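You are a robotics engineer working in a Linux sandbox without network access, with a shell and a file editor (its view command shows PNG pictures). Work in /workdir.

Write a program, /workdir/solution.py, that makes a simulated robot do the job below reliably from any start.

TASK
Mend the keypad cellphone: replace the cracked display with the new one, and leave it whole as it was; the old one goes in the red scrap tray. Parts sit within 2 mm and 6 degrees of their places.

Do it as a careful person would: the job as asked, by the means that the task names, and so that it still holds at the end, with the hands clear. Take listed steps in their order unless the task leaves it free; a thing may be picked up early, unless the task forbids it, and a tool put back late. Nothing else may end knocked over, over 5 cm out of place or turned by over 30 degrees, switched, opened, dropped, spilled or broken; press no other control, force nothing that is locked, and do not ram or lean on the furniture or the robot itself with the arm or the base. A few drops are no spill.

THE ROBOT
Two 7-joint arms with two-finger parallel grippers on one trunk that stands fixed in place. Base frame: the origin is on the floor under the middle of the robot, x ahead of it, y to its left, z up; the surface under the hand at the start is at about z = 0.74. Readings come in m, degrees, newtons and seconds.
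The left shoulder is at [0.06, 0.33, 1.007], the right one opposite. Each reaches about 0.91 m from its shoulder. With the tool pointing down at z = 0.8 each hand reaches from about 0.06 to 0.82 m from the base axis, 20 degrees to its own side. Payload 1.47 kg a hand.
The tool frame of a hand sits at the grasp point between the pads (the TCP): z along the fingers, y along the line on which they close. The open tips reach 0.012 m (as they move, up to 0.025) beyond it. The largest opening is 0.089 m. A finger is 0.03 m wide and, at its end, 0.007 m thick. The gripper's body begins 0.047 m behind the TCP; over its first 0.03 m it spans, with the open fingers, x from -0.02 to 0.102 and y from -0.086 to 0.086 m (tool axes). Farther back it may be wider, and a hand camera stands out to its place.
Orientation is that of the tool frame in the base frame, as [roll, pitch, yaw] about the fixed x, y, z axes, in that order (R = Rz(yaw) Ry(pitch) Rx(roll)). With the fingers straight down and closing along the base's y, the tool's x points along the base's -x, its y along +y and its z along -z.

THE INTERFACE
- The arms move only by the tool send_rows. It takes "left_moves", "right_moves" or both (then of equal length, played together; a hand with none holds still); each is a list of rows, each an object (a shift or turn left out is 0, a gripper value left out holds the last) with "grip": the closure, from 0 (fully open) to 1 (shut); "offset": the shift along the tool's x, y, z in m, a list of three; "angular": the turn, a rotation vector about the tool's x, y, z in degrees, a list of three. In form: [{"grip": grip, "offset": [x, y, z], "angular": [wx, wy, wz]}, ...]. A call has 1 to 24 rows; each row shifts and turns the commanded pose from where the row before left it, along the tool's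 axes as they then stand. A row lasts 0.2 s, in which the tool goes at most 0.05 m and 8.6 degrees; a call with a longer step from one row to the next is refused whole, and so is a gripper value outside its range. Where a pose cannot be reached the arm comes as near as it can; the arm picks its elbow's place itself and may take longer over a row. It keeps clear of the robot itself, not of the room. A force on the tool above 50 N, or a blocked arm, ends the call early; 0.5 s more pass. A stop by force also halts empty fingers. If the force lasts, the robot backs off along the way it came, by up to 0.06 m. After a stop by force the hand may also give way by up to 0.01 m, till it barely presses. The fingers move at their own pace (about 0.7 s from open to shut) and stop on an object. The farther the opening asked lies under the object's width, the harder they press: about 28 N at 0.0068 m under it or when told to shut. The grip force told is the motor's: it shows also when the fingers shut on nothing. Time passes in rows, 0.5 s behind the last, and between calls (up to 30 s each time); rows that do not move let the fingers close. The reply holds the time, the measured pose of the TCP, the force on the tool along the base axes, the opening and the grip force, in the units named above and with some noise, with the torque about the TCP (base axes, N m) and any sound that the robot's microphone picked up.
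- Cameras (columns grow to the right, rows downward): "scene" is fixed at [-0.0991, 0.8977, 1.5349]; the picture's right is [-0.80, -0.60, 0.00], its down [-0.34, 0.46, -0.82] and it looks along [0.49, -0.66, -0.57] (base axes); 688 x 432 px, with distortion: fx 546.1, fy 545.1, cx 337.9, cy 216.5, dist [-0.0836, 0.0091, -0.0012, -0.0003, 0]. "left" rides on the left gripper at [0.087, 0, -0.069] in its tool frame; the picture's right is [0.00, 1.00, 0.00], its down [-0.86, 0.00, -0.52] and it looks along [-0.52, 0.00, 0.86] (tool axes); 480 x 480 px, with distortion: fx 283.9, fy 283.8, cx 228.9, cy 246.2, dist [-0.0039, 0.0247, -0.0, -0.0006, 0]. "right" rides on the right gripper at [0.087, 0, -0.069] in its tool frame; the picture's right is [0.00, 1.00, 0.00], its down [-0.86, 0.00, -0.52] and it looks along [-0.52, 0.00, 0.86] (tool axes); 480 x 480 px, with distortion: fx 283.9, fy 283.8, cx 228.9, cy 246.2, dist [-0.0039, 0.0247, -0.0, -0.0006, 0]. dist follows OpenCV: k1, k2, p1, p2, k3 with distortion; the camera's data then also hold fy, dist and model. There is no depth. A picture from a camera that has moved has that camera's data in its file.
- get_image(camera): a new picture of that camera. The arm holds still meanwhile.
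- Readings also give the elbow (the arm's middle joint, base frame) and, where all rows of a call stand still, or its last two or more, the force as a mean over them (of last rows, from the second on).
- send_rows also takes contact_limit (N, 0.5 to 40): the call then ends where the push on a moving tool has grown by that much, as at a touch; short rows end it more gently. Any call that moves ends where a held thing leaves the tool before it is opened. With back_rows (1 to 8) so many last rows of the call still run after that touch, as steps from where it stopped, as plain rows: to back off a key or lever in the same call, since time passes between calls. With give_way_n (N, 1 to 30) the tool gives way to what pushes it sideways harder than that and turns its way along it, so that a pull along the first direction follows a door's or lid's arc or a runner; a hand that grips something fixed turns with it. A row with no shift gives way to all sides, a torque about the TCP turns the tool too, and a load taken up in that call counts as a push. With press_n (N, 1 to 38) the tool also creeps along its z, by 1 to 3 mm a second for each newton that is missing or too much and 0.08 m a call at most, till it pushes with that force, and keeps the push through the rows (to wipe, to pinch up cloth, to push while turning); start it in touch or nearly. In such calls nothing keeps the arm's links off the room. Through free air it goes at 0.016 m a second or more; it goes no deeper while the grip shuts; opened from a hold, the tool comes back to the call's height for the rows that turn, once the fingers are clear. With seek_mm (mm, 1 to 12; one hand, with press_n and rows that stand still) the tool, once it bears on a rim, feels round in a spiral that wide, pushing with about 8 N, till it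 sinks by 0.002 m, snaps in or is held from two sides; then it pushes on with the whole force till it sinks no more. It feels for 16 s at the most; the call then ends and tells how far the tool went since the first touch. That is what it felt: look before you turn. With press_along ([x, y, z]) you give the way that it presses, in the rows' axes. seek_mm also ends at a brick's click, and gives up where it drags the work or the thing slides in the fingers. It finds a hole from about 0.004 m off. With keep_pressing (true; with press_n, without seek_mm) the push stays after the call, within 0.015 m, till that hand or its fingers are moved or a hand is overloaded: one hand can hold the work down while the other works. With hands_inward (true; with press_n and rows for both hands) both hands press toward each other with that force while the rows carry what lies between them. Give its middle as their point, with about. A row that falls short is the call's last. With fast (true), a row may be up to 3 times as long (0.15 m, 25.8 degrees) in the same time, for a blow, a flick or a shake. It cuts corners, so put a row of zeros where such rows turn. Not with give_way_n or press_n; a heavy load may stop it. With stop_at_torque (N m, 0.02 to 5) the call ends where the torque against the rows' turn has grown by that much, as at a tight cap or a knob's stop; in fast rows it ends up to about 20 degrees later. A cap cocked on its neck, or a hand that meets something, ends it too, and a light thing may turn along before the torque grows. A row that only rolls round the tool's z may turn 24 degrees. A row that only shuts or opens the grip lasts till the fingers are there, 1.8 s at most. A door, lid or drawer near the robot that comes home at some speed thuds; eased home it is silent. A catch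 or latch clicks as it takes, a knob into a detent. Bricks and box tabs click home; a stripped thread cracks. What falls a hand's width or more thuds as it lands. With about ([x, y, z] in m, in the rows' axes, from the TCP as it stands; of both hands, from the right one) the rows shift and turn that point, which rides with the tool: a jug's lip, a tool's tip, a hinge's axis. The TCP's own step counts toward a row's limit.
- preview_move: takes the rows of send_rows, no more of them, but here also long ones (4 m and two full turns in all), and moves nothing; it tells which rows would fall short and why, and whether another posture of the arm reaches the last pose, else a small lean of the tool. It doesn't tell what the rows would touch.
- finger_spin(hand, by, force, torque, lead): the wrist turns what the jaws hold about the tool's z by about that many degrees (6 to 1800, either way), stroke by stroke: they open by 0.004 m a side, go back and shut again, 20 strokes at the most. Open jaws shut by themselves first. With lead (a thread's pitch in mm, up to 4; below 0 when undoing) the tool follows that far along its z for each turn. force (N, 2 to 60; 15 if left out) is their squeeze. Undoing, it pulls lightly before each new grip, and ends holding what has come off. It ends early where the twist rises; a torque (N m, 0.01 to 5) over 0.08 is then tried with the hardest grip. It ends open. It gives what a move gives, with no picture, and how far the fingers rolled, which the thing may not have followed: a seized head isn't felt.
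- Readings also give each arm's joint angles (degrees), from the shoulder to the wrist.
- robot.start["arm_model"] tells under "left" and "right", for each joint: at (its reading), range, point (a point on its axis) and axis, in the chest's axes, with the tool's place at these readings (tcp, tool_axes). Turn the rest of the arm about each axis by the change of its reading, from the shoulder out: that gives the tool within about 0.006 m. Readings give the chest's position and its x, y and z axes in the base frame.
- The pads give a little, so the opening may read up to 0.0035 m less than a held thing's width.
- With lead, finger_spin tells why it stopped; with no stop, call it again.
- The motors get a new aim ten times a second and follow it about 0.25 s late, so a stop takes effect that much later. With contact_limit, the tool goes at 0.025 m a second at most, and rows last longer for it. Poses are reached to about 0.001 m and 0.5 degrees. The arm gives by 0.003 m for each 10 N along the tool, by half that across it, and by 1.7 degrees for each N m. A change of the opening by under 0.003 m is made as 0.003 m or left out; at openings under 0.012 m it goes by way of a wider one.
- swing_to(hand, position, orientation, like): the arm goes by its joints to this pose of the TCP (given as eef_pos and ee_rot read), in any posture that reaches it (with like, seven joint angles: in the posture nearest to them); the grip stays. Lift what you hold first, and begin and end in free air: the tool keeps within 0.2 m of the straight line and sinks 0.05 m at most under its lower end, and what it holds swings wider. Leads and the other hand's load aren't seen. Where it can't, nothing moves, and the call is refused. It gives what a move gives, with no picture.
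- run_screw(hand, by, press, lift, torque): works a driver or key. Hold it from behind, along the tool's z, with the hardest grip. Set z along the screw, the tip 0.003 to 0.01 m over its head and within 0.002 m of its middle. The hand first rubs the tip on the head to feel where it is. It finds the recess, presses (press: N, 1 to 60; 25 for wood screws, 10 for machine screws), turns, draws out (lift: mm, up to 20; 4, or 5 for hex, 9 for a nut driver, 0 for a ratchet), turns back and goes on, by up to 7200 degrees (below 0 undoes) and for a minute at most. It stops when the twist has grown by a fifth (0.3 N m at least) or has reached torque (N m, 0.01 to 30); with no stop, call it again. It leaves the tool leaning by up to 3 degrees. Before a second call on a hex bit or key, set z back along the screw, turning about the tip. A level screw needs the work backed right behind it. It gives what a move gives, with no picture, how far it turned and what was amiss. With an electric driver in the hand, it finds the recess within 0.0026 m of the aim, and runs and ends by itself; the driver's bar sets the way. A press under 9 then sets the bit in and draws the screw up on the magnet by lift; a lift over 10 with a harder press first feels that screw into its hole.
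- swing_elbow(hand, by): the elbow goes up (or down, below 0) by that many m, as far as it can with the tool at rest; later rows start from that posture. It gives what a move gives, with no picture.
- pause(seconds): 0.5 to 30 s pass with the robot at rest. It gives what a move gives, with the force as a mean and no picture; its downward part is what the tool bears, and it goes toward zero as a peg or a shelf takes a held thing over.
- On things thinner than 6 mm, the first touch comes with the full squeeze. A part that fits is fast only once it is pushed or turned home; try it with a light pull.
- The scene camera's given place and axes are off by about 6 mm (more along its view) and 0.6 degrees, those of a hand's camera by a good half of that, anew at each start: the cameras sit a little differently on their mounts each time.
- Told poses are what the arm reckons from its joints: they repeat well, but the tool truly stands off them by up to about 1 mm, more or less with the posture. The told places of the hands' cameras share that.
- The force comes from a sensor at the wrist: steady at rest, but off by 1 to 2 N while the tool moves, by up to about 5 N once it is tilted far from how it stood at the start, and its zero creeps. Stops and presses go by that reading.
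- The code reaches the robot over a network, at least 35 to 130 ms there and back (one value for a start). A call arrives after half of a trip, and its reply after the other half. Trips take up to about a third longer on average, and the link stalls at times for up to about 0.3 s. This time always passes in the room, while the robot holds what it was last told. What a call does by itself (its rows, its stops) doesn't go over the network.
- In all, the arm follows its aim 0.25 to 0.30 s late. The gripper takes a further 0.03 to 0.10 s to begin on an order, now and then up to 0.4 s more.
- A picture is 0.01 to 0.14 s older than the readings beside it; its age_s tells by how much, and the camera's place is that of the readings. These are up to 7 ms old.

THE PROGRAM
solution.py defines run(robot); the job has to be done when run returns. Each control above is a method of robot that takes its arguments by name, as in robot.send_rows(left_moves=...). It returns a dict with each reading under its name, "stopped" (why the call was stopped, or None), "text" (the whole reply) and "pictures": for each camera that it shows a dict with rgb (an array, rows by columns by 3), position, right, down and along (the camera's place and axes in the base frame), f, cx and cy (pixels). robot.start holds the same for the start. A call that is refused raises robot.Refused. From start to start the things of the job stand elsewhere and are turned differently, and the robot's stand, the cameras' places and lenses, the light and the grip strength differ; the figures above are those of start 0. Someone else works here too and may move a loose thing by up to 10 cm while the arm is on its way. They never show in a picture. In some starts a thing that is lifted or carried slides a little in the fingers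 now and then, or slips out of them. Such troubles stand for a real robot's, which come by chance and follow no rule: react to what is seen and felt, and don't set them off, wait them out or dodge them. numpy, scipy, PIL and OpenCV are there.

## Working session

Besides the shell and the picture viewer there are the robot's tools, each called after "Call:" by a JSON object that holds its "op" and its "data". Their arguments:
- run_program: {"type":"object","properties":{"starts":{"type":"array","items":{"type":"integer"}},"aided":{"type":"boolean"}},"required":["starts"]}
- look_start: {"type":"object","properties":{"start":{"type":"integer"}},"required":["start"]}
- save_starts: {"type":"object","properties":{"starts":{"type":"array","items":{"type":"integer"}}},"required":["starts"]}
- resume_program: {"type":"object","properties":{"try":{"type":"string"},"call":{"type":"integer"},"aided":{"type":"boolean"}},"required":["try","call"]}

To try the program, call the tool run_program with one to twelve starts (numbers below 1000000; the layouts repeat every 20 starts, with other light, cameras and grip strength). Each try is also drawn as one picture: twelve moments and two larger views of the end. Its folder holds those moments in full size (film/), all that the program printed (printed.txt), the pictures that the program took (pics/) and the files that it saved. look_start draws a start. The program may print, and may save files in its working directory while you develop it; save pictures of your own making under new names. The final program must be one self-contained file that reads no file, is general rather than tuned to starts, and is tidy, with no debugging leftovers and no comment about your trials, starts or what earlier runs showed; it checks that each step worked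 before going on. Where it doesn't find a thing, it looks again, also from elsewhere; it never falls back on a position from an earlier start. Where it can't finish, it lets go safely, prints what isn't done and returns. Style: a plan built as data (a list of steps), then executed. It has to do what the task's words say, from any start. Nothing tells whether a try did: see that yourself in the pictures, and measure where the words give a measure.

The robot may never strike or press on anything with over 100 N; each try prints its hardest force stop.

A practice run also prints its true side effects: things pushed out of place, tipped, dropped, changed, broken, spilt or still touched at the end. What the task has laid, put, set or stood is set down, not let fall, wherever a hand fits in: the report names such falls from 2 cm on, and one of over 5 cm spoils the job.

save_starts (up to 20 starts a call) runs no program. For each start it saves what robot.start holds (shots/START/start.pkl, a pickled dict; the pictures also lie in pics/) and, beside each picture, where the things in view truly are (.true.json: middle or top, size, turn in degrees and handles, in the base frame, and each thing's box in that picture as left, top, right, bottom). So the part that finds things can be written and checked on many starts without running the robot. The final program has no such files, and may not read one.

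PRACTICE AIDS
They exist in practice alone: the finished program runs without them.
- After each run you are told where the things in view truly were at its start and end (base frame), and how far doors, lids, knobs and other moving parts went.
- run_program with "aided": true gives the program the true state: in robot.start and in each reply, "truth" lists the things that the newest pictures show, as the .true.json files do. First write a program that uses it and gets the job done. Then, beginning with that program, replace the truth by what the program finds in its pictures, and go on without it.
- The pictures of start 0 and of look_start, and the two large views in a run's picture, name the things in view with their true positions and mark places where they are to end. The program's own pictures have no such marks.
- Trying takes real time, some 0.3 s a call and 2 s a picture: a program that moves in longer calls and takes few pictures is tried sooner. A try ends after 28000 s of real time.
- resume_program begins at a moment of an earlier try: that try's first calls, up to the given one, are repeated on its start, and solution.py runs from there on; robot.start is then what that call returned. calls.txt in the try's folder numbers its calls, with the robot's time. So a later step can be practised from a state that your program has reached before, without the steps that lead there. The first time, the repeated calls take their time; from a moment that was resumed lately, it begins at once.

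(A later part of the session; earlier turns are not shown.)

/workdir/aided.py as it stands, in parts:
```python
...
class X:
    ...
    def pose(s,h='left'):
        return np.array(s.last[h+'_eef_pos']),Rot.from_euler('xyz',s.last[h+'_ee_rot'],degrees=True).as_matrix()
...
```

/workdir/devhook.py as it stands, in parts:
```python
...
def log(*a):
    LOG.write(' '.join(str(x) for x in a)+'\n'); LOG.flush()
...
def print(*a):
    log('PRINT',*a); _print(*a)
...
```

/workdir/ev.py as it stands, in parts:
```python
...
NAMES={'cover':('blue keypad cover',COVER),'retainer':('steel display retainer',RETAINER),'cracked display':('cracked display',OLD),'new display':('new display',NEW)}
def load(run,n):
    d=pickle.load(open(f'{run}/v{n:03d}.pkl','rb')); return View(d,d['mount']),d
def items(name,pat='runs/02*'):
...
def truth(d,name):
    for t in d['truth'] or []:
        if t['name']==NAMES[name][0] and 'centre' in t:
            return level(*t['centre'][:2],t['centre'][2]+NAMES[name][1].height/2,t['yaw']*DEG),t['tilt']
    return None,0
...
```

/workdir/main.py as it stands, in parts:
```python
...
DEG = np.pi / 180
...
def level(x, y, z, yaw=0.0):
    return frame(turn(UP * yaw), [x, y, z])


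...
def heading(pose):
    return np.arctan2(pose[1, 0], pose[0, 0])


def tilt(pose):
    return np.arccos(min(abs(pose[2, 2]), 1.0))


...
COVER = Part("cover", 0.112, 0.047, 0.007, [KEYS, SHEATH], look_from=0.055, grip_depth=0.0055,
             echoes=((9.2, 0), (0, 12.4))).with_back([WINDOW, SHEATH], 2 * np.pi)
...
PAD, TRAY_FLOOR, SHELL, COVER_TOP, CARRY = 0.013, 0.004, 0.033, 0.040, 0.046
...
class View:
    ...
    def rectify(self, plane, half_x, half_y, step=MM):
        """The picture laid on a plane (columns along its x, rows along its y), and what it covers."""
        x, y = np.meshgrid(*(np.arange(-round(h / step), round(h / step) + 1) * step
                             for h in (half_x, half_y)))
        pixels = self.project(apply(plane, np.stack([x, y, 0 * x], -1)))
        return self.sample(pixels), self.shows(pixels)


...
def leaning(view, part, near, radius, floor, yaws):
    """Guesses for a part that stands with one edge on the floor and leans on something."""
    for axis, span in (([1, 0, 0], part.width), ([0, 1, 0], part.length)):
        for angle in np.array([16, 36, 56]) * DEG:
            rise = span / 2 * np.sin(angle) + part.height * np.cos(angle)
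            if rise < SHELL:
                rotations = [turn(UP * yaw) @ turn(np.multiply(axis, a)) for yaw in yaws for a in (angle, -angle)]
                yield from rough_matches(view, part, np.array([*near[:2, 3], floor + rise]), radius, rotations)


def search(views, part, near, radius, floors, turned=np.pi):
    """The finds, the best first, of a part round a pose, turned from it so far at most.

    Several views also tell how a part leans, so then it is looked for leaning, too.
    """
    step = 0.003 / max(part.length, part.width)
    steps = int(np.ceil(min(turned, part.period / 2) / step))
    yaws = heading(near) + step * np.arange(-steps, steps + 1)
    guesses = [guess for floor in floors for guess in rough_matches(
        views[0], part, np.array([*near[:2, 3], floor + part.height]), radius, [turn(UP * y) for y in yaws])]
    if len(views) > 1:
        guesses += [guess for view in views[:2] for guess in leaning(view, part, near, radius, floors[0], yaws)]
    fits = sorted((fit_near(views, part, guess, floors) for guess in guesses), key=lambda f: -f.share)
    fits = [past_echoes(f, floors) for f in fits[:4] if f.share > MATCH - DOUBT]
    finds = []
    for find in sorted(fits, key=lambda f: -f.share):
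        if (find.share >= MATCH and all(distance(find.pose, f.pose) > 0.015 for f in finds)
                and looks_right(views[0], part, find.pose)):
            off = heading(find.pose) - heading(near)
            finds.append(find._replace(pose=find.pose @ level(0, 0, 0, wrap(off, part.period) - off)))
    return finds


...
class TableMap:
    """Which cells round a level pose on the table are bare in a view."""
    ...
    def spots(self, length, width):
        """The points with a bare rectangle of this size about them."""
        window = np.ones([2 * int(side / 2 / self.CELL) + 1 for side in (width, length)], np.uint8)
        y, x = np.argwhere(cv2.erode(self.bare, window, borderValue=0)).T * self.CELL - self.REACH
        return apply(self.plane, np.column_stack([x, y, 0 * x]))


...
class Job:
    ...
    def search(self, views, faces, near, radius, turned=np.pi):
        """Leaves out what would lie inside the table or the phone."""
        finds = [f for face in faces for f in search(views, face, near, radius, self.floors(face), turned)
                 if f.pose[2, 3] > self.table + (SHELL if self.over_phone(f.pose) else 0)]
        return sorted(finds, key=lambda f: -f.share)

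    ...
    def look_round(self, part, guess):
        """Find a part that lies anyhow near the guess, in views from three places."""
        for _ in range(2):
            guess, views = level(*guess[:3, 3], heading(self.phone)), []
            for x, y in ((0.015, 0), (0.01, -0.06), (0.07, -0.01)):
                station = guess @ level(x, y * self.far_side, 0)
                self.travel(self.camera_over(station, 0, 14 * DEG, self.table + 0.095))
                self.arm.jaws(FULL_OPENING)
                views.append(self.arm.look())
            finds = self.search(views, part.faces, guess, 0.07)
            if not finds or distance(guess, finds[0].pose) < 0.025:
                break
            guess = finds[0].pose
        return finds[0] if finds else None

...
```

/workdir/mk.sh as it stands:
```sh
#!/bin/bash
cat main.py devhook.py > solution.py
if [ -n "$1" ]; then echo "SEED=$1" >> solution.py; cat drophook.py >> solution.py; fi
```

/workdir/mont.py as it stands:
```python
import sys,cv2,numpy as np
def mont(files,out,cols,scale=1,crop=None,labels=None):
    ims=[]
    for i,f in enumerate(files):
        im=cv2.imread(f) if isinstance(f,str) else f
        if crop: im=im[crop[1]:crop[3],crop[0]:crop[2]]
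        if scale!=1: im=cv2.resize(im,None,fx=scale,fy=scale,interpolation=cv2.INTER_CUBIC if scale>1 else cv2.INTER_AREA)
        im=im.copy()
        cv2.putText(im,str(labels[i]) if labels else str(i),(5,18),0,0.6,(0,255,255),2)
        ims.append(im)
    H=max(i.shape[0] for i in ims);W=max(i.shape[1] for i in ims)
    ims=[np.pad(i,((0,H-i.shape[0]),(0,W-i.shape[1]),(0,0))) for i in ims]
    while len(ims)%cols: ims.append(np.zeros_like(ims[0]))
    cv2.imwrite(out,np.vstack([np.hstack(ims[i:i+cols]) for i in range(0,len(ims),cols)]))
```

Call:
{"op": "run_program", "data": {"starts": [0,3,7], "aided": true}}

```text
start 0: the program ran to its end; ended at 795 s after 485 calls; force stops 0; side effects: none; picture: runs/030_start0/film.png
truly, at the start (base frame, m): new display middle [0.343, 0.19, 0.755], turned -85.0 degrees; steel display retainer middle [0.458, 0.043, 0.775], turned -90.0 degrees; blue keypad cover middle [0.458, 0.017, 0.777], turned -90.0 degrees; cracked display middle [0.458, 0.043, 0.775], turned -90.0 degrees; red scrap tray top [0.463, -0.151, 0.744], turned -90.0 degrees; red scrap tray middle [0.463, -0.151, 0.752], turned -90.0 degrees; small parts board middle [0.415, 0.196, 0.746], turned -85.0 degrees; screen spray bottle middle [0.473, 0.33, 0.797], turned -90.0 degrees; teal spray cap middle [0.328, 0.332, 0.758], turned 90.0 degrees; black spray nozzle middle [0.393, 0.335, 0.748], turned 90.0 degrees; keypad cellphone leaflet middle [0.696, 0.097, 0.873], turned -89.0 degrees
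truly, at the end (base frame, m): new display middle [0.458, 0.043, 0.775], turned -90.0 degrees; steel display retainer middle [0.458, 0.043, 0.775], turned -90.0 degrees; blue keypad cover middle [0.458, 0.017, 0.777], turned -90.0 degrees; cracked display middle [0.463, -0.151, 0.746], turned -90.0 degrees; red scrap tray top [0.463, -0.151, 0.744], turned -90.0 degrees; small parts board middle [0.415, 0.196, 0.746], turned -85.0 degrees; keypad cellphone leaflet middle [0.696, 0.097, 0.873], turned -89.0 degrees; red scrap tray middle [0.463, -0.151, 0.752], turned -90.0 degrees; screen spray bottle middle [0.473, 0.33, 0.797], turned -90.0 degrees; black spray nozzle middle [0.393, 0.335, 0.748], turned 90.0 degrees; teal spray cap middle [0.328, 0.332, 0.758], turned 90.0 degrees
take off the cover: the cover slipped out of the fingers
lay in the new display: the new display slipped out of the fingers
snap on the retainer: the retainer slipped out of the fingers
snap on the cover: the cover slipped out of the fingers
The phone is mended.

start 3: the program ran to its end; ended at 1446 s after 387 calls; force stops 0; side effects: none; picture: runs/030_start3/film.png
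truly, at the start (base frame, m): new display middle [0.354, 0.187, 0.755], turned -93.0 degrees; steel display retainer middle [0.408, 0.043, 0.775], turned -90.0 degrees; blue keypad cover middle [0.408, 0.017, 0.777], turned -90.0 degrees; cracked display middle [0.408, 0.043, 0.775], turned -90.0 degrees; red scrap tray top [0.413, -0.151, 0.744], turned -90.0 degrees; screen spray bottle middle [0.423, 0.33, 0.797], turned -90.0 degrees; small parts board middle [0.425, 0.183, 0.746], turned -93.0 degrees; red scrap tray middle [0.413, -0.151, 0.752], turned -90.0 degrees; black spray nozzle middle [0.343, 0.335, 0.748], turned 90.0 degrees; teal spray cap middle [0.278, 0.332, 0.758], turned 90.0 degrees; keypad cellphone leaflet middle [0.664, 0.081, 0.873], turned -92.0 degrees
truly, at the end (base frame, m): new display middle [0.354, 0.187, 0.755], turned -93.0 degrees; steel display retainer middle [0.408, 0.043, 0.775], turned -90.0 degrees; blue keypad cover middle [0.376, 0.008, 0.773], turned 1.0 degrees; cracked display middle [0.408, 0.043, 0.775], turned -90.0 degrees; teal spray cap middle [0.278, 0.332, 0.758], turned 90.0 degrees; small parts board middle [0.425, 0.183, 0.746], turned -93.0 degrees; black spray nozzle middle [0.343, 0.335, 0.748], turned 90.0 degrees; screen spray bottle middle [0.423, 0.33, 0.797], turned -90.0 degrees; red scrap tray middle [0.413, -0.151, 0.752], turned -90.0 degrees; keypad cellphone leaflet middle [0.664, 0.081, 0.873], turned -92.0 degrees
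take off the cover: the cover slipped out of the fingers
take off the cover: the cover isn't to be seen
take off the cover: the cover isn't to be seen
take off the cover: the cover isn't to be seen
take off the cover: the cover isn't to be seen
take off the cover: the cover isn't to be seen
take off the cover: the cover isn't to be seen
Not done: take off the cover; take off the retainer; put the cracked display in the scrap tray; lay in the new display; snap on the retainer; snap on the cover; take the hand away

start 7: the program ran to its end; ended at 960 s after 624 calls; force stops 0; side effects: none; picture: runs/030_start7/film.png
truly, at the start (base frame, m): new display middle [0.392, 0.274, 0.755], turned -97.0 degrees; steel display retainer middle [0.458, 0.093, 0.775], turned -90.0 degrees; blue keypad cover middle [0.458, 0.067, 0.777], turned -90.0 degrees; cracked display middle [0.458, 0.093, 0.775], turned -90.0 degrees; red scrap tray top [0.463, -0.101, 0.744], turned -90.0 degrees; red scrap tray middle [0.463, -0.101, 0.752], turned -90.0 degrees; screen spray bottle middle [0.473, 0.38, 0.797], turned -90.0 degrees; teal spray cap middle [0.328, 0.382, 0.758], turned 90.0 degrees; black spray nozzle middle [0.393, 0.385, 0.748], turned 90.0 degrees; small parts board middle [0.463, 0.266, 0.746], turned -97.0 degrees; keypad cellphone leaflet middle [0.708, 0.115, 0.873], turned -88.0 degrees
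truly, at the end (base frame, m): new display middle [0.458, 0.093, 0.775], turned -90.0 degrees; steel display retainer middle [0.458, 0.093, 0.775], turned -90.0 degrees; blue keypad cover middle [0.458, 0.067, 0.777], turned -90.0 degrees; cracked display middle [0.462, -0.102, 0.746], turned -92.0 degrees; red scrap tray top [0.463, -0.101, 0.744], turned -90.0 degrees; small parts board middle [0.463, 0.266, 0.746], turned -97.0 degrees; keypad cellphone leaflet middle [0.708, 0.115, 0.873], turned -88.0 degrees; red scrap tray middle [0.463, -0.101, 0.752], turned -90.0 degrees; screen spray bottle middle [0.473, 0.38, 0.797], turned -90.0 degrees; black spray nozzle middle [0.393, 0.385, 0.748], turned 90.0 degrees; teal spray cap middle [0.328, 0.382, 0.758], turned 90.0 degrees
take off the cover: the cover slipped out of the fingers
take off the retainer: the retainer slipped out of the fingers
put the cracked display in the scrap tray: the cracked display slipped out of the fingers
lay in the new display: the new display slipped out of the fingers
snap on the retainer: the retainer slipped out of the fingers
snap on the cover: the cover slipped out of the fingers
The phone is mended.
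```

```bash
cd /workdir && cat > sum.sh <<'EOF'
#!/bin/bash
for d in $(ls -dt runs/* | head -$1 | sort); do echo "=== $d"; grep -E "${2:-DEVDROP|PRINT|clear|turn|spot}" $d/log.txt | grep -v "slipped out" | cut -c1-${3:-140} | head -${4:-40}; done
EOF
chmod +x sum.sh; ./sum.sh 3; grep -A8 DEVDROP runs/030_start3/log.txt | cut -c1-130
```

```text
=== runs/030_start0
   spot [  50. -118.]
DEVDROP cover f0.42 [ 22. -52.  25.  86.] tilt 22
   spot [ 112. -140.]
   clear cover  at [ 22. -53.  28.  86.] tilt 23
   spot [ 110.98 -135.89]
   clear grip span 47 tool in part [ -2.   0. -10.  -0.   9.  -0.] hand tilt 14 yaw -4
   spot [ -40. -100.]
DEVDROP new display f0.87 [-54. -39.   8.   0.] tilt 24
   clear new display  at [-54. -40.  10.   0.] tilt 24
   spot [  27.96 -100.01]
   clear grip span 40 tool in part [ 0. -0. -3.  3. -3. 90.] hand tilt 28 yaw -0
DEVDROP retainer f0.51 [-36. -55.   2.   0.] tilt 0
   clear retainer  at [-36. -55.   4.  -1.] tilt 0
   spot [ -41.26 -137.63]
   clear grip span 46 tool in part [ 0.  0. -5.  0.  0. 90.] hand tilt 0 yaw -1
DEVDROP cover f0.54 [ 50. -64.  22.  85.] tilt 21
PRINT The phone is mended.
=== runs/030_start3
   spot [  50. -116.]
DEVDROP cover f0.16 [  9. -33.  33.  91.] tilt 32
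   spot [ 100. -136.]
PRINT take off the cover: the cover isn't to be seen
   spot [  98. -136.]
PRINT take off the cover: the cover isn't to be seen
   spot [ 100. -134.]
PRINT take off the cover: the cover isn't to be seen
   spot [  98. -134.]
PRINT take off the cover: the cover isn't to be seen
   spot [ 100. -134.]
PRINT take off the cover: the cover isn't to be seen
   spot [  98. -134.]
PRINT take off the cover: the cover isn't to be seen
PRINT Not done: take off the cover; take off the retainer; put the cracked display in the scrap tray; lay in the new display; snap on the re
=== runs/030_start7
   spot [  50. -116.]
DEVDROP cover f0.22 [ 23. -47.  27.  88.] tilt 24
   spot [ 114. -136.]
   clear cover  at [ 23. -48.  29.  88.] tilt 24
   spot [ 111.65 -133.75]
   clear grip span 47 tool in part [ -2.  -0. -10.  -0.  10.  -0.] hand tilt 14 yaw -2
   spot [ -40. -100.]
DEVDROP retainer f0.16 [-29. -12.  39.   1.] tilt 8
   spot [ -40. -100.]
DEVDROP cracked display f0.62 [43. -2. 38. -4.] tilt 5
DEVDROP new display f0.86 [-96. -19.   9.   5.] tilt 16
   clear new display  at [-97. -19.   9.   6.] tilt 16
   spot [ 27.53 -97.81]
   clear grip span 33 tool in part [-8. -0. -3.  0.  2.  0.] hand tilt 14 yaw -84
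   turn over
   spot [ -40. -154.]
   turned
DEVDROP cover f0.67 [ 37. -50.  26.  92.] tilt 21
PRINT The phone is mended.
DEVDROP cover f0.16 [  9. -33.  33.  91.] tilt 32
PRINT take off the cover: the cover slipped out of the fingers
STEP take off the cover call 56 t 80.8 cpu 10
   spot [ 100. -136.]
   see v63 cover x3 None 0  [0.41 0.23 0.21] 
   see v63 cover back x3 None 0  [0.45 0.41 0.27] 
   see v70 cover x1 [376.08  10.52 771.17] y2.67 t30.5 1 q0.88 [0.88 0.88 0.88] seat [  6.83 -33.1   -8.38  90.19]
   see v70 cover back x1 None 0  [0.4  0.33 0.32] 
   see v73 cover x3 None 0  [0.23 0.23 0.22] 
```

```bash
cd /workdir && python3 - <<'EOF'
s=open('main.py').read()
def rep(a,b):
    global s
    assert s.count(a)==1,a
    s=s.replace(a,b)
rep('''        for angle in np.array([16, 36, 56]) * DEG:
            rise = span / 2 * np.sin(angle) + part.height * np.cos(angle)
            if rise < SHELL:
''','''        for angle in np.array([16, 32, 56]) * DEG:
            rise = span / 2 * np.sin(angle) + part.height * np.cos(angle)
            if rise < COVER_TOP:
''')
rep('''        guesses += [guess for view in views[:2] for guess''','''        guesses += [near] + [guess for view in views[:2] for guess''')
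rep('''            guess, views = level(*guess[:3, 3], heading(self.phone)), []
            for x, y in ((0.015, 0), (0.01, -0.06), (0.07, -0.01)):
                station = guess @ level(x, y * self.far_side, 0)
''','''            views = []
            for x, y in ((0.015, 0), (0.01, -0.06), (0.07, -0.01)):
                station = level(*guess[:3, 3], heading(self.phone)) @ level(x, y * self.far_side, 0)
''')
open('main.py','w').write(s)
EOF
python3 - <<'EOF'
import sys; sys.path.insert(0,'/workdir')
import os; os.chdir('/workdir')
from ev import *
import time
run='runs/030_start3'; V=[load(run,n)[0] for n in (63,65,67)]
phone=items('cover',run)[0][3]
job=Job.__new__(Job); job.phone=phone; job.table=phone[2,3]-COVER_TOP
t=time.time()
for f in job.search(V,COVER.faces,phone@level(0.01,-0.05,0.01,1.57),0.07): print(f.face is COVER,f.pose[:3,3],tilt(f.pose)/DEG,f.share)
print(time.time()-t)
EOF
./mk.sh 2
```

```text
True [0.37550508 0.00862745 0.77635743] 32.69845885680256 0.6849526184495073
23.86981177330017
```

Call:
{"op": "run_program", "data": {"starts": [1,2,3,5,9,12,13,14], "aided": true}}

```text
start 1: the program ran to its end; ended at 1215 s after 619 calls; force stops 0; side effects: none; picture: runs/031_start1/film.png
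truly, at the start (base frame, m): new display middle [0.489, 0.165, 0.755], turned -90.0 degrees; steel display retainer middle [0.558, -0.007, 0.775], turned -90.0 degrees; blue keypad cover middle [0.558, -0.033, 0.777], turned -90.0 degrees; cracked display middle [0.558, -0.007, 0.775], turned -90.0 degrees; red scrap tray top [0.563, -0.201, 0.744], turned -90.0 degrees; teal spray cap middle [0.428, 0.282, 0.758], turned 90.0 degrees; red scrap tray middle [0.563, -0.201, 0.752], turned -90.0 degrees; small parts board middle [0.561, 0.165, 0.746], turned -90.0 degrees; screen spray bottle middle [0.573, 0.28, 0.797], turned -90.0 degrees; black spray nozzle middle [0.493, 0.285, 0.748], turned 90.0 degrees; keypad cellphone leaflet middle [0.82, -0.012, 0.873], turned -100.0 degrees
truly, at the end (base frame, m): new display middle [0.489, 0.165, 0.755], turned -90.0 degrees; steel display retainer middle [0.416, 0.007, 0.742], turned -90.0 degrees; blue keypad cover middle [0.42, -0.142, 0.744], turned 0.0 degrees; cracked display middle [0.551, -0.147, 0.758], turned 90.0 degrees; red scrap tray top [0.563, -0.201, 0.744], turned -90.0 degrees; small parts board middle [0.561, 0.165, 0.746], turned -90.0 degrees; red scrap tray middle [0.563, -0.201, 0.752], turned -90.0 degrees; teal spray cap middle [0.428, 0.282, 0.758], turned 90.0 degrees; screen spray bottle middle [0.573, 0.28, 0.797], turned -90.0 degrees; black spray nozzle middle [0.493, 0.285, 0.748], turned 90.0 degrees; keypad cellphone leaflet middle [0.82, -0.012, 0.873], turned -100.0 degrees
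take off the cover: the cover slipped out of the fingers
take off the retainer: the retainer slipped out of the fingers
put the cracked display in the scrap tray: the cracked display slipped out of the fingers
put the cracked display in the scrap tray: the cracked display isn't to be seen
put the cracked display in the scrap tray: the cracked display isn't to be seen
put the cracked display in the scrap tray: the cracked display isn't to be seen
put the cracked display in the scrap tray: the cracked display isn't to be seen
put the cracked display in the scrap tray: the cracked display isn't to be seen
put the cracked display in the scrap tray: the cracked display isn't to be seen
Not done: put the cracked display in the scrap tray; lay in the new display; snap on the retainer; snap on the cover; take the hand away

start 2: the program ran to its end; ended at 1101 s after 675 calls; force stops 0; side effects: none; picture: runs/031_start2/film.png
truly, at the start (base frame, m): new display middle [0.639, 0.175, 0.755], turned -133.0 degrees; steel display retainer middle [0.602, -0.046, 0.775], turned -135.0 degrees; blue keypad cover middle [0.583, -0.064, 0.777], turned -135.0 degrees; cracked display middle [0.602, -0.046, 0.775], turned -135.0 degrees; red scrap tray top [0.468, -0.187, 0.744], turned -135.0 degrees; red scrap tray middle [0.468, -0.187, 0.752], turned -135.0 degrees; small parts board middle [0.691, 0.126, 0.746], turned -133.0 degrees; teal spray cap middle [0.714, 0.25, 0.758], turned 45.0 degrees; keypad cellphone leaflet middle [0.761, -0.265, 0.873], turned -142.0 degrees; black spray nozzle middle [0.762, 0.206, 0.748], turned 45.0 degrees
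truly, at the end (base frame, m): new display middle [0.601, -0.046, 0.775], turned -135.0 degrees; steel display retainer middle [0.602, -0.046, 0.775], turned -135.0 degrees; blue keypad cover middle [0.583, -0.064, 0.777], turned -135.0 degrees; cracked display middle [0.468, -0.186, 0.746], turned -135.0 degrees; red scrap tray top [0.468, -0.187, 0.744], turned -135.0 degrees; small parts board middle [0.691, 0.126, 0.746], turned -133.0 degrees; red scrap tray middle [0.468, -0.187, 0.752], turned -135.0 degrees; keypad cellphone leaflet middle [0.761, -0.265, 0.873], turned -142.0 degrees; screen spray bottle middle [0.815, 0.146, 0.797], turned -135.0 degrees; black spray nozzle middle [0.762, 0.206, 0.748], turned 45.0 degrees; teal spray cap middle [0.714, 0.25, 0.758], turned 45.0 degrees
take off the cover: the cover slipped out of the fingers
take off the retainer: the retainer slipped out of the fingers
lay in the new display: the new display slipped out of the fingers
snap on the retainer: the retainer slipped out of the fingers
snap on the retainer: the fingers missed the retainer
snap on the retainer: the retainer isn't to be seen
snap on the cover: the cover slipped out of the fingers
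The phone is mended.

start 3: the program ran to its end; ended at 565 s after 333 calls; force stops 0; side effects: none; picture: runs/031_start3/film.png
truly, at the start (base frame, m): new display middle [0.354, 0.187, 0.755], turned -93.0 degrees; steel display retainer middle [0.408, 0.043, 0.775], turned -90.0 degrees; blue keypad cover middle [0.408, 0.017, 0.777], turned -90.0 degrees; cracked display middle [0.408, 0.043, 0.775], turned -90.0 degrees; red scrap tray top [0.413, -0.151, 0.744], turned -90.0 degrees; screen spray bottle middle [0.423, 0.33, 0.797], turned -90.0 degrees; small parts board middle [0.425, 0.183, 0.746], turned -93.0 degrees; red scrap tray middle [0.413, -0.151, 0.752], turned -90.0 degrees; black spray nozzle middle [0.343, 0.335, 0.748], turned 90.0 degrees; teal spray cap middle [0.278, 0.332, 0.758], turned 90.0 degrees; keypad cellphone leaflet middle [0.664, 0.081, 0.873], turned -92.0 degrees
truly, at the end (base frame, m): new display middle [0.354, 0.187, 0.755], turned -93.0 degrees; steel display retainer middle [0.307, 0.056, 0.742], turned -90.0 degrees; blue keypad cover middle [0.272, -0.06, 0.744], turned 0.0 degrees; cracked display middle [0.255, 0.12, 0.742], turned -89.0 degrees; teal spray cap middle [0.278, 0.332, 0.758], turned 90.0 degrees; black spray nozzle middle [0.343, 0.335, 0.748], turned 90.0 degrees; small parts board middle [0.425, 0.183, 0.746], turned -93.0 degrees; screen spray bottle middle [0.423, 0.33, 0.797], turned -90.0 degrees; red scrap tray middle [0.413, -0.151, 0.752], turned -90.0 degrees; keypad cellphone leaflet middle [0.664, 0.081, 0.873], turned -92.0 degrees
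take off the cover: the cover slipped out of the fingers
take off the cover: the cover slipped out of the fingers
take off the retainer: the retainer slipped out of the fingers
put the cracked display in the scrap tray: the cracked display slipped out of the fingers
put the cracked display in the scrap tray: the fingers met something before they were round the cracked display
put the cracked display in the scrap tray: the fingers met something before they were round the cracked display
put the cracked display in the scrap tray: the hand didn't get where it should (None)
put the cracked display in the scrap tray: the hand didn't get where it should (None)
put the cracked display in the scrap tray: the hand didn't get where it should (None)
put the cracked display in the scrap tray: the hand didn't get where it should (None)
Not done: put the cracked display in the scrap tray; lay in the new display; snap on the retainer; snap on the cover; take the hand away

start 5: the program ran to its end; ended at 755 s after 484 calls; force stops 0; side effects: none; picture: runs/031_start5/film.png
truly, at the start (base frame, m): new display middle [0.323, 0.197, 0.755], turned -85.0 degrees; steel display retainer middle [0.408, 0.043, 0.775], turned -90.0 degrees; blue keypad cover middle [0.408, 0.017, 0.777], turned -90.0 degrees; cracked display middle [0.408, 0.043, 0.775], turned -90.0 degrees; red scrap tray top [0.413, -0.151, 0.744], turned -90.0 degrees; red scrap tray middle [0.413, -0.151, 0.752], turned -90.0 degrees; screen spray bottle middle [0.423, 0.33, 0.797], turned -90.0 degrees; small parts board middle [0.395, 0.204, 0.746], turned -85.0 degrees; keypad cellphone leaflet middle [0.67, 0.01, 0.873], turned -85.0 degrees; black spray nozzle middle [0.343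, 0.335, 0.748], turned 90.0 degrees; teal spray cap middle [0.278, 0.332, 0.758], turned 90.0 degrees
truly, at the end (base frame, m): new display middle [0.408, 0.043, 0.775], turned -90.0 degrees; steel display retainer middle [0.408, 0.043, 0.775], turned -91.0 degrees; blue keypad cover middle [0.408, 0.017, 0.777], turned -90.0 degrees; cracked display middle [0.412, -0.151, 0.746], turned -89.0 degrees; red scrap tray top [0.413, -0.151, 0.744], turned -90.0 degrees; small parts board middle [0.395, 0.204, 0.746], turned -85.0 degrees; red scrap tray middle [0.413, -0.151, 0.752], turned -90.0 degrees; keypad cellphone leaflet middle [0.67, 0.01, 0.873], turned -85.0 degrees; screen spray bottle middle [0.423, 0.33, 0.797], turned -90.0 degrees; black spray nozzle middle [0.343, 0.335, 0.748], turned 90.0 degrees; teal spray cap middle [0.278, 0.332, 0.758], turned 90.0 degrees
put the cracked display in the scrap tray: the cracked display slipped out of the fingers
lay in the new display: the new display slipped out of the fingers
snap on the cover: the cover slipped out of the fingers
The phone is mended.

start 9: the program ran to its end; ended at 1213 s after 587 calls; force stops 0; side effects: none; picture: runs/031_start9/film.png
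truly, at the start (base frame, m): new display middle [0.34, 0.078, 0.755], turned -79.0 degrees; steel display retainer middle [0.408, -0.057, 0.775], turned -90.0 degrees; blue keypad cover middle [0.408, -0.083, 0.777], turned -90.0 degrees; cracked display middle [0.408, -0.057, 0.775], turned -90.0 degrees; red scrap tray top [0.413, -0.251, 0.744], turned -90.0 degrees; screen spray bottle middle [0.423, 0.23, 0.797], turned -90.0 degrees; small parts board middle [0.41, 0.092, 0.746], turned -79.0 degrees; red scrap tray middle [0.413, -0.251, 0.752], turned -90.0 degrees; keypad cellphone leaflet middle [0.669, -0.038, 0.873], turned -82.0 degrees; black spray nozzle middle [0.343, 0.235, 0.748], turned 90.0 degrees; teal spray cap middle [0.278, 0.232, 0.758], turned 90.0 degrees
truly, at the end (base frame, m): new display middle [0.408, -0.057, 0.775], turned -90.0 degrees; steel display retainer middle [0.374, -0.042, 0.763], turned -75.0 degrees; blue keypad cover middle [0.324, -0.092, 0.748], turned 6.0 degrees; cracked display middle [0.414, -0.251, 0.746], turned -90.0 degrees; red scrap tray top [0.413, -0.251, 0.744], turned -90.0 degrees; small parts board middle [0.41, 0.092, 0.746], turned -79.0 degrees; red scrap tray middle [0.413, -0.251, 0.752], turned -90.0 degrees; screen spray bottle middle [0.423, 0.23, 0.797], turned -90.0 degrees; keypad cellphone leaflet middle [0.669, -0.038, 0.873], turned -82.0 degrees; black spray nozzle middle [0.343, 0.235, 0.748], turned 90.0 degrees; teal spray cap middle [0.278, 0.232, 0.758], turned 90.0 degrees
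take off the cover: the cover slipped out of the fingers
take off the retainer: the retainer slipped out of the fingers
lay in the new display: the new display slipped out of the fingers
snap on the retainer: the retainer slipped out of the fingers
snap on the retainer: the retainer isn't to be seen
snap on the retainer: the retainer isn't to be seen
snap on the retainer: the retainer isn't to be seen
snap on the retainer: the retainer isn't to be seen
snap on the retainer: the retainer isn't to be seen
snap on the retainer: the retainer isn't to be seen
Not done: snap on the retainer; snap on the cover; take the hand away

start 12: the program ran to its end; ended at 766 s after 347 calls; force stops 0; side effects: none; picture: runs/031_start12/film.png
truly, at the start (base frame, m): new display middle [0.337, 0.106, 0.755], turned -91.0 degrees; steel display retainer middle [0.408, -0.057, 0.775], turned -90.0 degrees; blue keypad cover middle [0.408, -0.083, 0.777], turned -90.0 degrees; cracked display middle [0.408, -0.057, 0.775], turned -90.0 degrees; red scrap tray top [0.293, -0.055, 0.744], turned -139.0 degrees; screen spray bottle middle [0.423, 0.23, 0.797], turned -90.0 degrees; small parts board middle [0.409, 0.104, 0.746], turned -91.0 degrees; black spray nozzle middle [0.343, 0.235, 0.748], turned 90.0 degrees; teal spray cap middle [0.278, 0.232, 0.758], turned 90.0 degrees; keypad cellphone leaflet middle [0.665, -0.056, 0.873], turned -94.0 degrees; red scrap tray middle [0.293, -0.055, 0.752], turned -139.0 degrees
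truly, at the end (base frame, m): new display middle [0.337, 0.106, 0.755], turned -91.0 degrees; small parts board middle [0.409, 0.104, 0.746], turned -91.0 degrees; teal spray cap middle [0.278, 0.232, 0.758], turned 90.0 degrees; black spray nozzle middle [0.343, 0.235, 0.748], turned 90.0 degrees; screen spray bottle middle [0.423, 0.23, 0.797], turned -90.0 degrees; red scrap tray middle [0.293, -0.055, 0.752], turned -139.0 degrees; keypad cellphone leaflet middle [0.665, -0.056, 0.873], turned -94.0 degrees
take off the cover: the cover slipped out of the fingers
take off the retainer: the retainer slipped out of the fingers
take off the retainer: the retainer isn't to be seen
take off the retainer: the fingers met something before they were round the retainer
take off the retainer: the retainer isn't to be seen
take off the retainer: the retainer isn't to be seen
take off the retainer: the retainer isn't to be seen
take off the retainer: the retainer isn't to be seen
Not done: take off the retainer; put the cracked display in the scrap tray; lay in the new display; snap on the retainer; snap on the cover; take the hand away

start 13: the program ran to its end; ended at 933 s after 564 calls; force stops 0; side effects: none; picture: runs/031_start13/film.png
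truly, at the start (base frame, m): new display middle [0.278, 0.197, 0.755], turned -102.0 degrees; steel display retainer middle [0.408, 0.043, 0.775], turned -90.0 degrees; blue keypad cover middle [0.408, 0.017, 0.777], turned -90.0 degrees; cracked display middle [0.408, 0.043, 0.775], turned -90.0 degrees; red scrap tray top [0.413, -0.151, 0.744], turned -90.0 degrees; red scrap tray middle [0.413, -0.151, 0.752], turned -90.0 degrees; keypad cellphone leaflet middle [0.686, 0.012, 0.873], turned -94.0 degrees; small parts board middle [0.348, 0.183, 0.746], turned -102.0 degrees; screen spray bottle middle [0.423, 0.33, 0.797], turned -90.0 degrees; teal spray cap middle [0.278, 0.332, 0.758], turned 90.0 degrees; black spray nozzle middle [0.343, 0.335, 0.748], turned 90.0 degrees
truly, at the end (base frame, m): new display middle [0.408, 0.043, 0.775], turned -90.0 degrees; steel display retainer middle [0.408, 0.043, 0.775], turned -90.0 degrees; blue keypad cover middle [0.408, 0.017, 0.777], turned -90.0 degrees; cracked display middle [0.413, -0.151, 0.746], turned -89.0 degrees; red scrap tray top [0.413, -0.151, 0.744], turned -90.0 degrees; small parts board middle [0.348, 0.183, 0.746], turned -102.0 degrees; red scrap tray middle [0.413, -0.151, 0.752], turned -90.0 degrees; keypad cellphone leaflet middle [0.686, 0.012, 0.873], turned -94.0 degrees; screen spray bottle middle [0.423, 0.33, 0.797], turned -90.0 degrees; black spray nozzle middle [0.343, 0.335, 0.748], turned 90.0 degrees; teal spray cap middle [0.278, 0.332, 0.758], turned 90.0 degrees
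take off the cover: the cover slipped out of the fingers
take off the retainer: the retainer slipped out of the fingers
put the cracked display in the scrap tray: the cracked display slipped out of the fingers
snap on the retainer: the retainer has been moved
snap on the retainer: the retainer slipped out of the fingers
The phone is mended.

start 14: the program ran to its end; ended at 1168 s after 672 calls; force stops 0; side effects: none; picture: runs/031_start14/film.png
truly, at the start (base frame, m): new display middle [0.313, 0.22, 0.755], turned -74.0 degrees; steel display retainer middle [0.408, 0.093, 0.775], turned -90.0 degrees; blue keypad cover middle [0.408, 0.067, 0.777], turned -90.0 degrees; cracked display middle [0.408, 0.093, 0.775], turned -90.0 degrees; red scrap tray top [0.413, -0.101, 0.744], turned -90.0 degrees; red scrap tray middle [0.413, -0.101, 0.752], turned -90.0 degrees; screen spray bottle middle [0.423, 0.38, 0.797], turned -90.0 degrees; small parts board middle [0.383, 0.241, 0.746], turned -74.0 degrees; keypad cellphone leaflet middle [0.688, 0.097, 0.873], turned -96.0 degrees; black spray nozzle middle [0.343, 0.385, 0.748], turned 90.0 degrees; teal spray cap middle [0.278, 0.382, 0.758], turned 90.0 degrees
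truly, at the end (base frame, m): new display middle [0.408, 0.093, 0.775], turned -90.0 degrees; steel display retainer middle [0.408, 0.093, 0.775], turned -90.0 degrees; blue keypad cover middle [0.359, 0.034, 0.766], turned 9.0 degrees; cracked display middle [0.412, -0.101, 0.746], turned -90.0 degrees; red scrap tray top [0.413, -0.101, 0.744], turned -90.0 degrees; small parts board middle [0.383, 0.241, 0.746], turned -74.0 degrees; red scrap tray middle [0.413, -0.101, 0.752], turned -90.0 degrees; screen spray bottle middle [0.423, 0.38, 0.797], turned -90.0 degrees; teal spray cap middle [0.278, 0.382, 0.758], turned 90.0 degrees; keypad cellphone leaflet middle [0.688, 0.097, 0.873], turned -96.0 degrees; black spray nozzle middle [0.343, 0.385, 0.748], turned 90.0 degrees
take off the cover: the cover slipped out of the fingers
take off the cover: the cover slipped out of the fingers
take off the retainer: the retainer slipped out of the fingers
take off the retainer: the fingers missed the retainer
put the cracked display in the scrap tray: the cracked display slipped out of the fingers
snap on the retainer: the retainer slipped out of the fingers
snap on the cover: the cover slipped out of the fingers
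snap on the cover: there is no room for the cover
snap on the cover: there is no room for the cover
snap on the cover: there is no room for the cover
snap on the cover: there is no room for the cover
snap on the cover: there is no room for the cover
snap on the cover: there is no room for the cover
Not done: snap on the cover; take the hand away
```

```bash
cd /workdir && f(){ echo "=== $1"; awk '/DEVDROP/{buf=""} {buf=buf"\n"$0} END{print buf}' runs/031_start$1/log.txt | grep -vE "^$|gripped|STEP|slipped" | cut -c1-135 | head -$2; }; f 1 9; f 3 30; f 9 9; f 12 34; f 14 8
```

```text
=== 1
DEVDROP cracked display f0.83 [ 114.   -7.   18. -180.] tilt 123
   see v313 scrap tray x1 [ 562.92 -200.89  762.65] y-90.15 t0.0 1 q0.92 [0.92 0.52 0.41] 
   see v316 cracked display x3 None 0  [0.49 0.38 0.35] 
   see v316 cracked display back x3 None 0  [0.86 0.85 0.83] 
   see v323 cracked display x1 None 0  [0.66 0.58 0.53] 
   see v323 cracked display back x1 None 0  [1.   1.   0.95] 
   see v325 cracked display x1 None 0  [0.68 0.67 0.65] 
   see v325 cracked display back x1 [559.97 -37.09 743.16] y179.85 t0.0 1 q0.87 [0.87 0.83 0.81] 
   see v327 cracked display x1 [557.5  -44.14 776.17] y91.66 t0.0 1 q0.67 [0.67 0.66 0.65] seat [  37.06   -0.38   -0.16 -178.16]
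=== 3
DEVDROP cracked display f0.40 [29.  1. 35.  1.] tilt 0
   see v215 scrap tray x1 [ 414.95 -150.11  762.61] y-89.61 t0.0 1 q1.00 [1.   0.58 0.51] 
   see v218 cracked display x3 [411.36 -10.44 776.26] y-88.36 t0.0 1 q0.91 [0.91 0.54 0.41] seat [54.17  1.76 -0.05  1.28]
   see v218 cracked display back x3 None 0  [0.82 0.81 0.55] 
   see v224 cracked display x3 [411.6  -10.47 776.17] y-88.31 t0.0 1 q0.95 [0.95 0.95 0.42] seat [54.2   2.   -0.14  1.33]
   see v224 cracked display back x3 None 0  [0.91 0.91 0.69] 
   pick cracked display  [411.6  -10.47 776.17] y-88.31 t0.0
   feel True z 802.4 to 800.7 [0.  0.  0.4]
PRINT put the cracked display in the scrap tray: the fingers met something before they were round the cracked display
   see v248 scrap tray x1 [ 414.79 -149.93  762.89] y-89.61 t0.0 1 q1.00 [1.   0.59 0.52] 
   see v252 cracked display x3 [411.39 -10.46 776.13] y-88.44 t0.0 1 q0.95 [0.95 0.95 0.5 ] seat [54.2   1.78 -0.18  1.2 ]
   see v252 cracked display back x3 None 0  [0.91 0.91 0.69] 
   pick cracked display  [411.39 -10.46 776.13] y-88.44 t0.0
   feel True z 802.5 to 800.6 [ 0.1 -0.3  0.3]
PRINT put the cracked display in the scrap tray: the fingers met something before they were round the cracked display
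   see v271 scrap tray x1 [ 414.89 -150.26  762.73] y-89.62 t0.0 1 q1.00 [1.   0.6  0.54] 
   see v275 cracked display x3 [411.46 -10.43 776.13] y-88.46 t0.0 1 q0.80 [0.8  0.8  0.45] seat [54.16  1.85 -0.18  1.18]
   see v275 cracked display back x3 None 0  [0.85 0.84 0.67] 
   clear cracked display  at [28.  2. 37.  1.] tilt 0
   spot [-104.91 -152.18]
   clear grip span 40 tool in part [ 0.  0. -4.  0.  0. 90.] hand tilt 0 yaw 2
   feel False z 796.0 to 796.1 [-0.3 -0.3  1.5]
   feel True z 766.0 to 755.1 [-0.1 -0.2  0. ]
PRINT put the cracked display in the scrap tray: the hand didn't get where it should (None)
   see v307 scrap tray x1 [ 414.83 -150.05  761.81] y-89.63 t0.0 1 q1.00 [1.   0.64 0.54] 
PRINT put the cracked display in the scrap tray: the hand didn't get where it should (None)
   see v317 scrap tray x1 [ 414.81 -150.05  761.69] y-89.61 t0.0 1 q1.00 [1.   0.65 0.5 ] 
PRINT put the cracked display in the scrap tray: the hand didn't get where it should (None)
   see v327 scrap tray x1 [ 414.74 -150.    761.5 ] y-89.61 t0.0 1 q1.00 [1.   0.66 0.5 ] 
PRINT put the cracked display in the scrap tray: the hand didn't get where it should (None)
=== 9
DEVDROP retainer f0.77 [-41. -34.  24.  15.] tilt 50
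   see v329 retainer x3 None 0  [0.48 0.46 0.43] 
   see v329 retainer back x3 None 0  [0.55 0.54 0.53] 
   see v336 retainer x1 None 0  [0.84 0.84 0.83] 
   see v336 retainer back x1 None 0  [0.88 0.82 0.79] 
   see v338 retainer x1 [408.54 -86.67 743.47] y-89.92 t0.0 1 q0.78 [0.79 0.78 0.74] 
   see v338 retainer back x1 [ 408.35 -104.32  756.45] y-90.04 t0.0 1 q0.65 [0.77 0.73 0.72] 
   see v340 retainer x1 [365.46 -48.41 776.42] y-144.94 t12.4 1 q0.64 [0.8  0.76 0.76] seat [ -7.88 -42.33  -0.09 -54.4 ]
   see v340 retainer back x1 [366.35 -47.48 776.46] y-147.02 t0.0 2 q0.67 [0.75 0.73 0.72] seat [ -9.23 -41.39   0.8  -56.96]
=== 12
DEVDROP retainer f0.08 [-15. -44.  20.  -2.] tilt 152
   spot [ 120. -160.]
   see v110 retainer x3 None 0  [0.51 0.48 0.47] 
   see v110 retainer back x3 [364.98 -68.23 760.14] y-92.86 t28.9 1 q0.69 [0.69 0.56 0.53] 
   see v116 retainer x3 None 0  [0.57 0.57 0.55] 
   see v116 retainer back x3 None 0  [0.71 0.7  0.58] 
   see v123 retainer x1 None 0  [0.82 0.82 0.81] 
   see v123 retainer back x1 None 0  [0.68 0.68 0.65] 
   see v125 retainer x1 None 0  [0.87 0.87 0.87] 
   see v125 retainer back x1 None 0  [0.74 0.74 0.74] 
   see v127 retainer x1 None 0  [0.95 0.95 0.95] 
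   see v127 retainer back x1 None 0  [0.72 0.72 0.71] 
   see v129 retainer x1 [351.16  83.79 775.01] y-91.67 t3.8 1 q0.77 [0.96 0.95 0.95] 
   see v129 retainer back x1 None 0  [0.71 0.71 0.66] 
   see v132 retainer x3 None 0  [0.42 0.4  0.37] 
   see v132 retainer back x3 None 0  [0.39 0.38 0.37] 
   see v139 retainer x1 [339.55 104.09 756.66] y-92.31 t0.0 1 q0.65 [0.75 0.71 0.69] 
   see v139 retainer back x1 None 0  [0.74 0.73 0.67] 
   see v142 retainer x3 None 0  [0.47 0.44 0.43] 
   see v142 retainer back x3 None 0  [0.44 0.43 0.43] 
   see v149 retainer x1 None 0  [0.86 0.86 0.84] 
   see v149 retainer back x1 None 0  [0.81 0.81 0.81] 
   see v151 retainer x1 [340.9  108.12 748.86] y-89.03 t8.7 1 q0.79 [0.84 0.84 0.82] 
   see v151 retainer back x1 None 0  [0.83 0.8  0.8 ] 
   see v154 retainer x3 None 0  [0.4  0.4  0.38] 
   see v154 retainer back x3 None 0  [0.38 0.38 0.37] 
PRINT take off the retainer: the retainer isn't to be seen
   spot [ 122. -160.]
   see v165 retainer x3 None 0  [0.55 0.52 0.47] 
   see v165 retainer back x3 [364.89 -68.07 759.56] y-92.75 t28.7 1 q0.67 [0.67 0.52 0.48] 
   see v171 retainer x3 [362.83 -68.39 757.11] y-92.54 t30.4 1 q0.68 [0.68 0.67 0.56] 
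   see v171 retainer back x3 None 0  [0.77 0.77 0.66] 
   clear retainer  at [-15. -45.  18.  -2.] tilt 30
   spot [ 135.93 -107.36]
=== 14
DEVDROP cover f0.71 [ 32. -51.  29.  98.] tilt 16
   see v579 cover x3 [358.24  33.86 768.17] y8.53 t23.0 1 q0.81 [0.81 0.8  0.8 ] seat [ 32.63 -50.03 -11.62  96.65]
   see v579 cover back x3 None 0  [0.37 0.37 0.25] 
   see v585 cover x3 [358.28  33.6  768.75] y8.47 t23.3 1 q0.78 [0.78 0.77 0.77] seat [ 32.89 -49.98 -11.04  96.57]
   see v585 cover back x3 None 0  [0.46 0.41 0.4 ] 
   clear cover  at [ 33. -50.  29.  99.] tilt 23
PRINT snap on the cover: there is no room for the cover
   see v600 cover x3 [358.26  33.58 768.69] y8.47 t23.5 1 q0.82 [0.82 0.82 0.82] seat [ 32.91 -50.   -11.09  96.49]
```

```bash
cd /workdir && cat > vm.py <<'EOF'
import sys,pickle,glob
from mont import mont
ims=[];lab=[]
for a in sys.argv[1:]:
    run,n,k=a.split(':')
    vs=[f for f in sorted(glob.glob(f'runs/{run}/v*.pkl')) if int(f.split('/v')[-1][:-4])>=int(n)][:int(k)]
    for f in vs: ims.append(pickle.load(open(f,'rb'))['rgb'][40:400,60:420,::-1]); lab.append(run[4:]+' '+f[-7:-4])
mont(ims,'my/m.png',min(len(ims),6 if len(ims)>8 else 4),1,None,labels=lab)
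EOF
python3 vm.py 031_start1:316:3 031_start9:329:3 031_start12:110:3 031_start14:590:3
```

```text
(no output)
```

View /workdir/my/m.png

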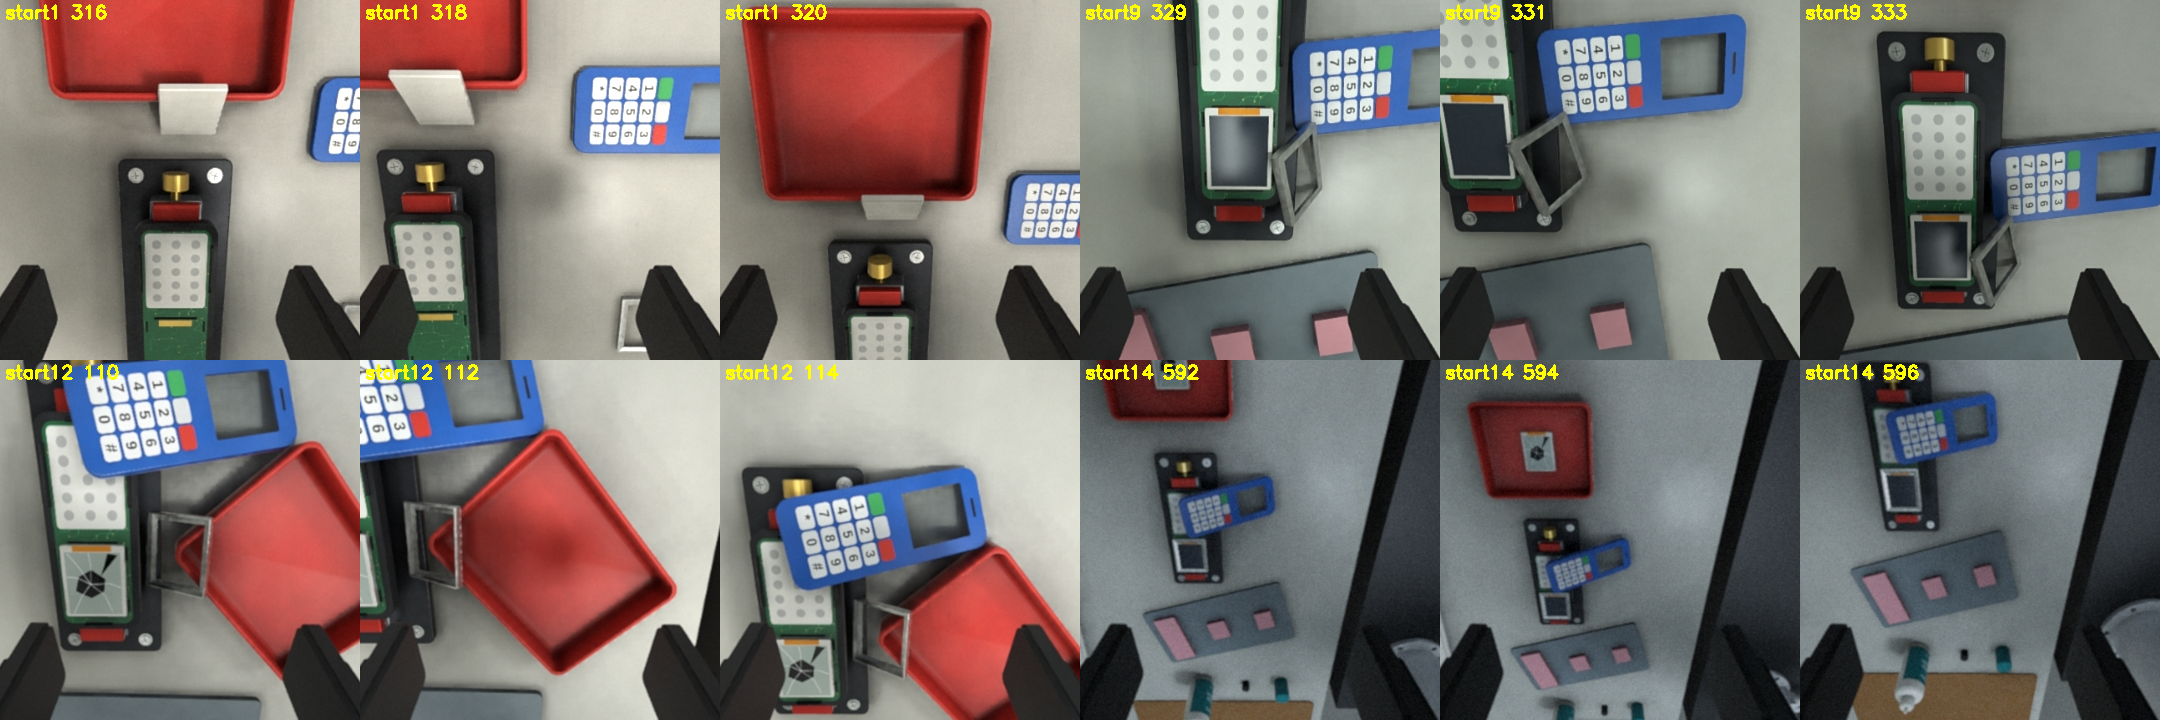

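```bash
cd /workdir && cat > st2.py <<'EOF'
from ev import *
from mont import mont
np.set_printoptions(precision=3,suppress=True,linewidth=200)
ims=[]
for run,n,yaw in (('runs/031_start14',592,99),('runs/031_start14',594,99),('runs/031_start14',596,99)):
    phone=items('cover',run)[0][3]; v,d=load(run,n)
    plane=level(*phone[:2,3],phone[2,3]-COVER_TOP,heading(phone)+yaw*DEG)
    t=TableMap(v,plane); im,_=v.rectify(plane,0.3,0.3,0.002); im=np.clip(im[:,:,::-1]*1.3,0,255).astype(np.uint8)
    im[t.bare>0]=im[t.bare>0]*0.6+np.array([0,90,0]); ims.append(im[::-1]); print(len(t.spots(0.147,0.117)),len(t.spots(0.137,0.097)))
mont(ims,'my/m.png',3,1.8)
def case(run,ns,name):
    V=[load(run,n)[0] for n in ns]; phone=items(name,run)[0][3]; part=NAMES[name][1]
    job=Job.__new__(Job); job.phone=phone; job.table=phone[2,3]-COVER_TOP
    T,tl=truth(load(run,ns[0])[1],name); print(run,T[:3,3],tl)
    lr=M.looks_right; M.looks_right=lambda *a:True
    for f in job.search(V,part.faces,T@level(0.005,0.01,0),0.07): print('  ',f.face is part,f.pose[:3,3],'%.0f %.2f'%(tilt(f.pose)/DEG,f.share),[bool(lr(v,f.face,f.pose)) for v in V])
    M.looks_right=lr
case('runs/031_start1',(316,318,320),'cracked display')
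case('runs/031_start9',(329,331,333),'retainer')
case('runs/031_start12',(110,112,114),'retainer')
case('runs/031_start12',(116,118,120),'retainer')
EOF
python3 st2.py
```

```text
0 3
0 55
0 0
runs/031_start1 [ 0.551 -0.147  0.76 ] 123
   False [ 0.551 -0.147  0.759] 55 0.86 [False, False, True]
runs/031_start9 [ 0.374 -0.042  0.765] 50
runs/031_start12 [ 0.364 -0.068  0.761] 152
runs/031_start12 [ 0.364 -0.068  0.761] 152
   False [ 0.365 -0.068  0.76 ] 29 0.70 [False, False, True]
```

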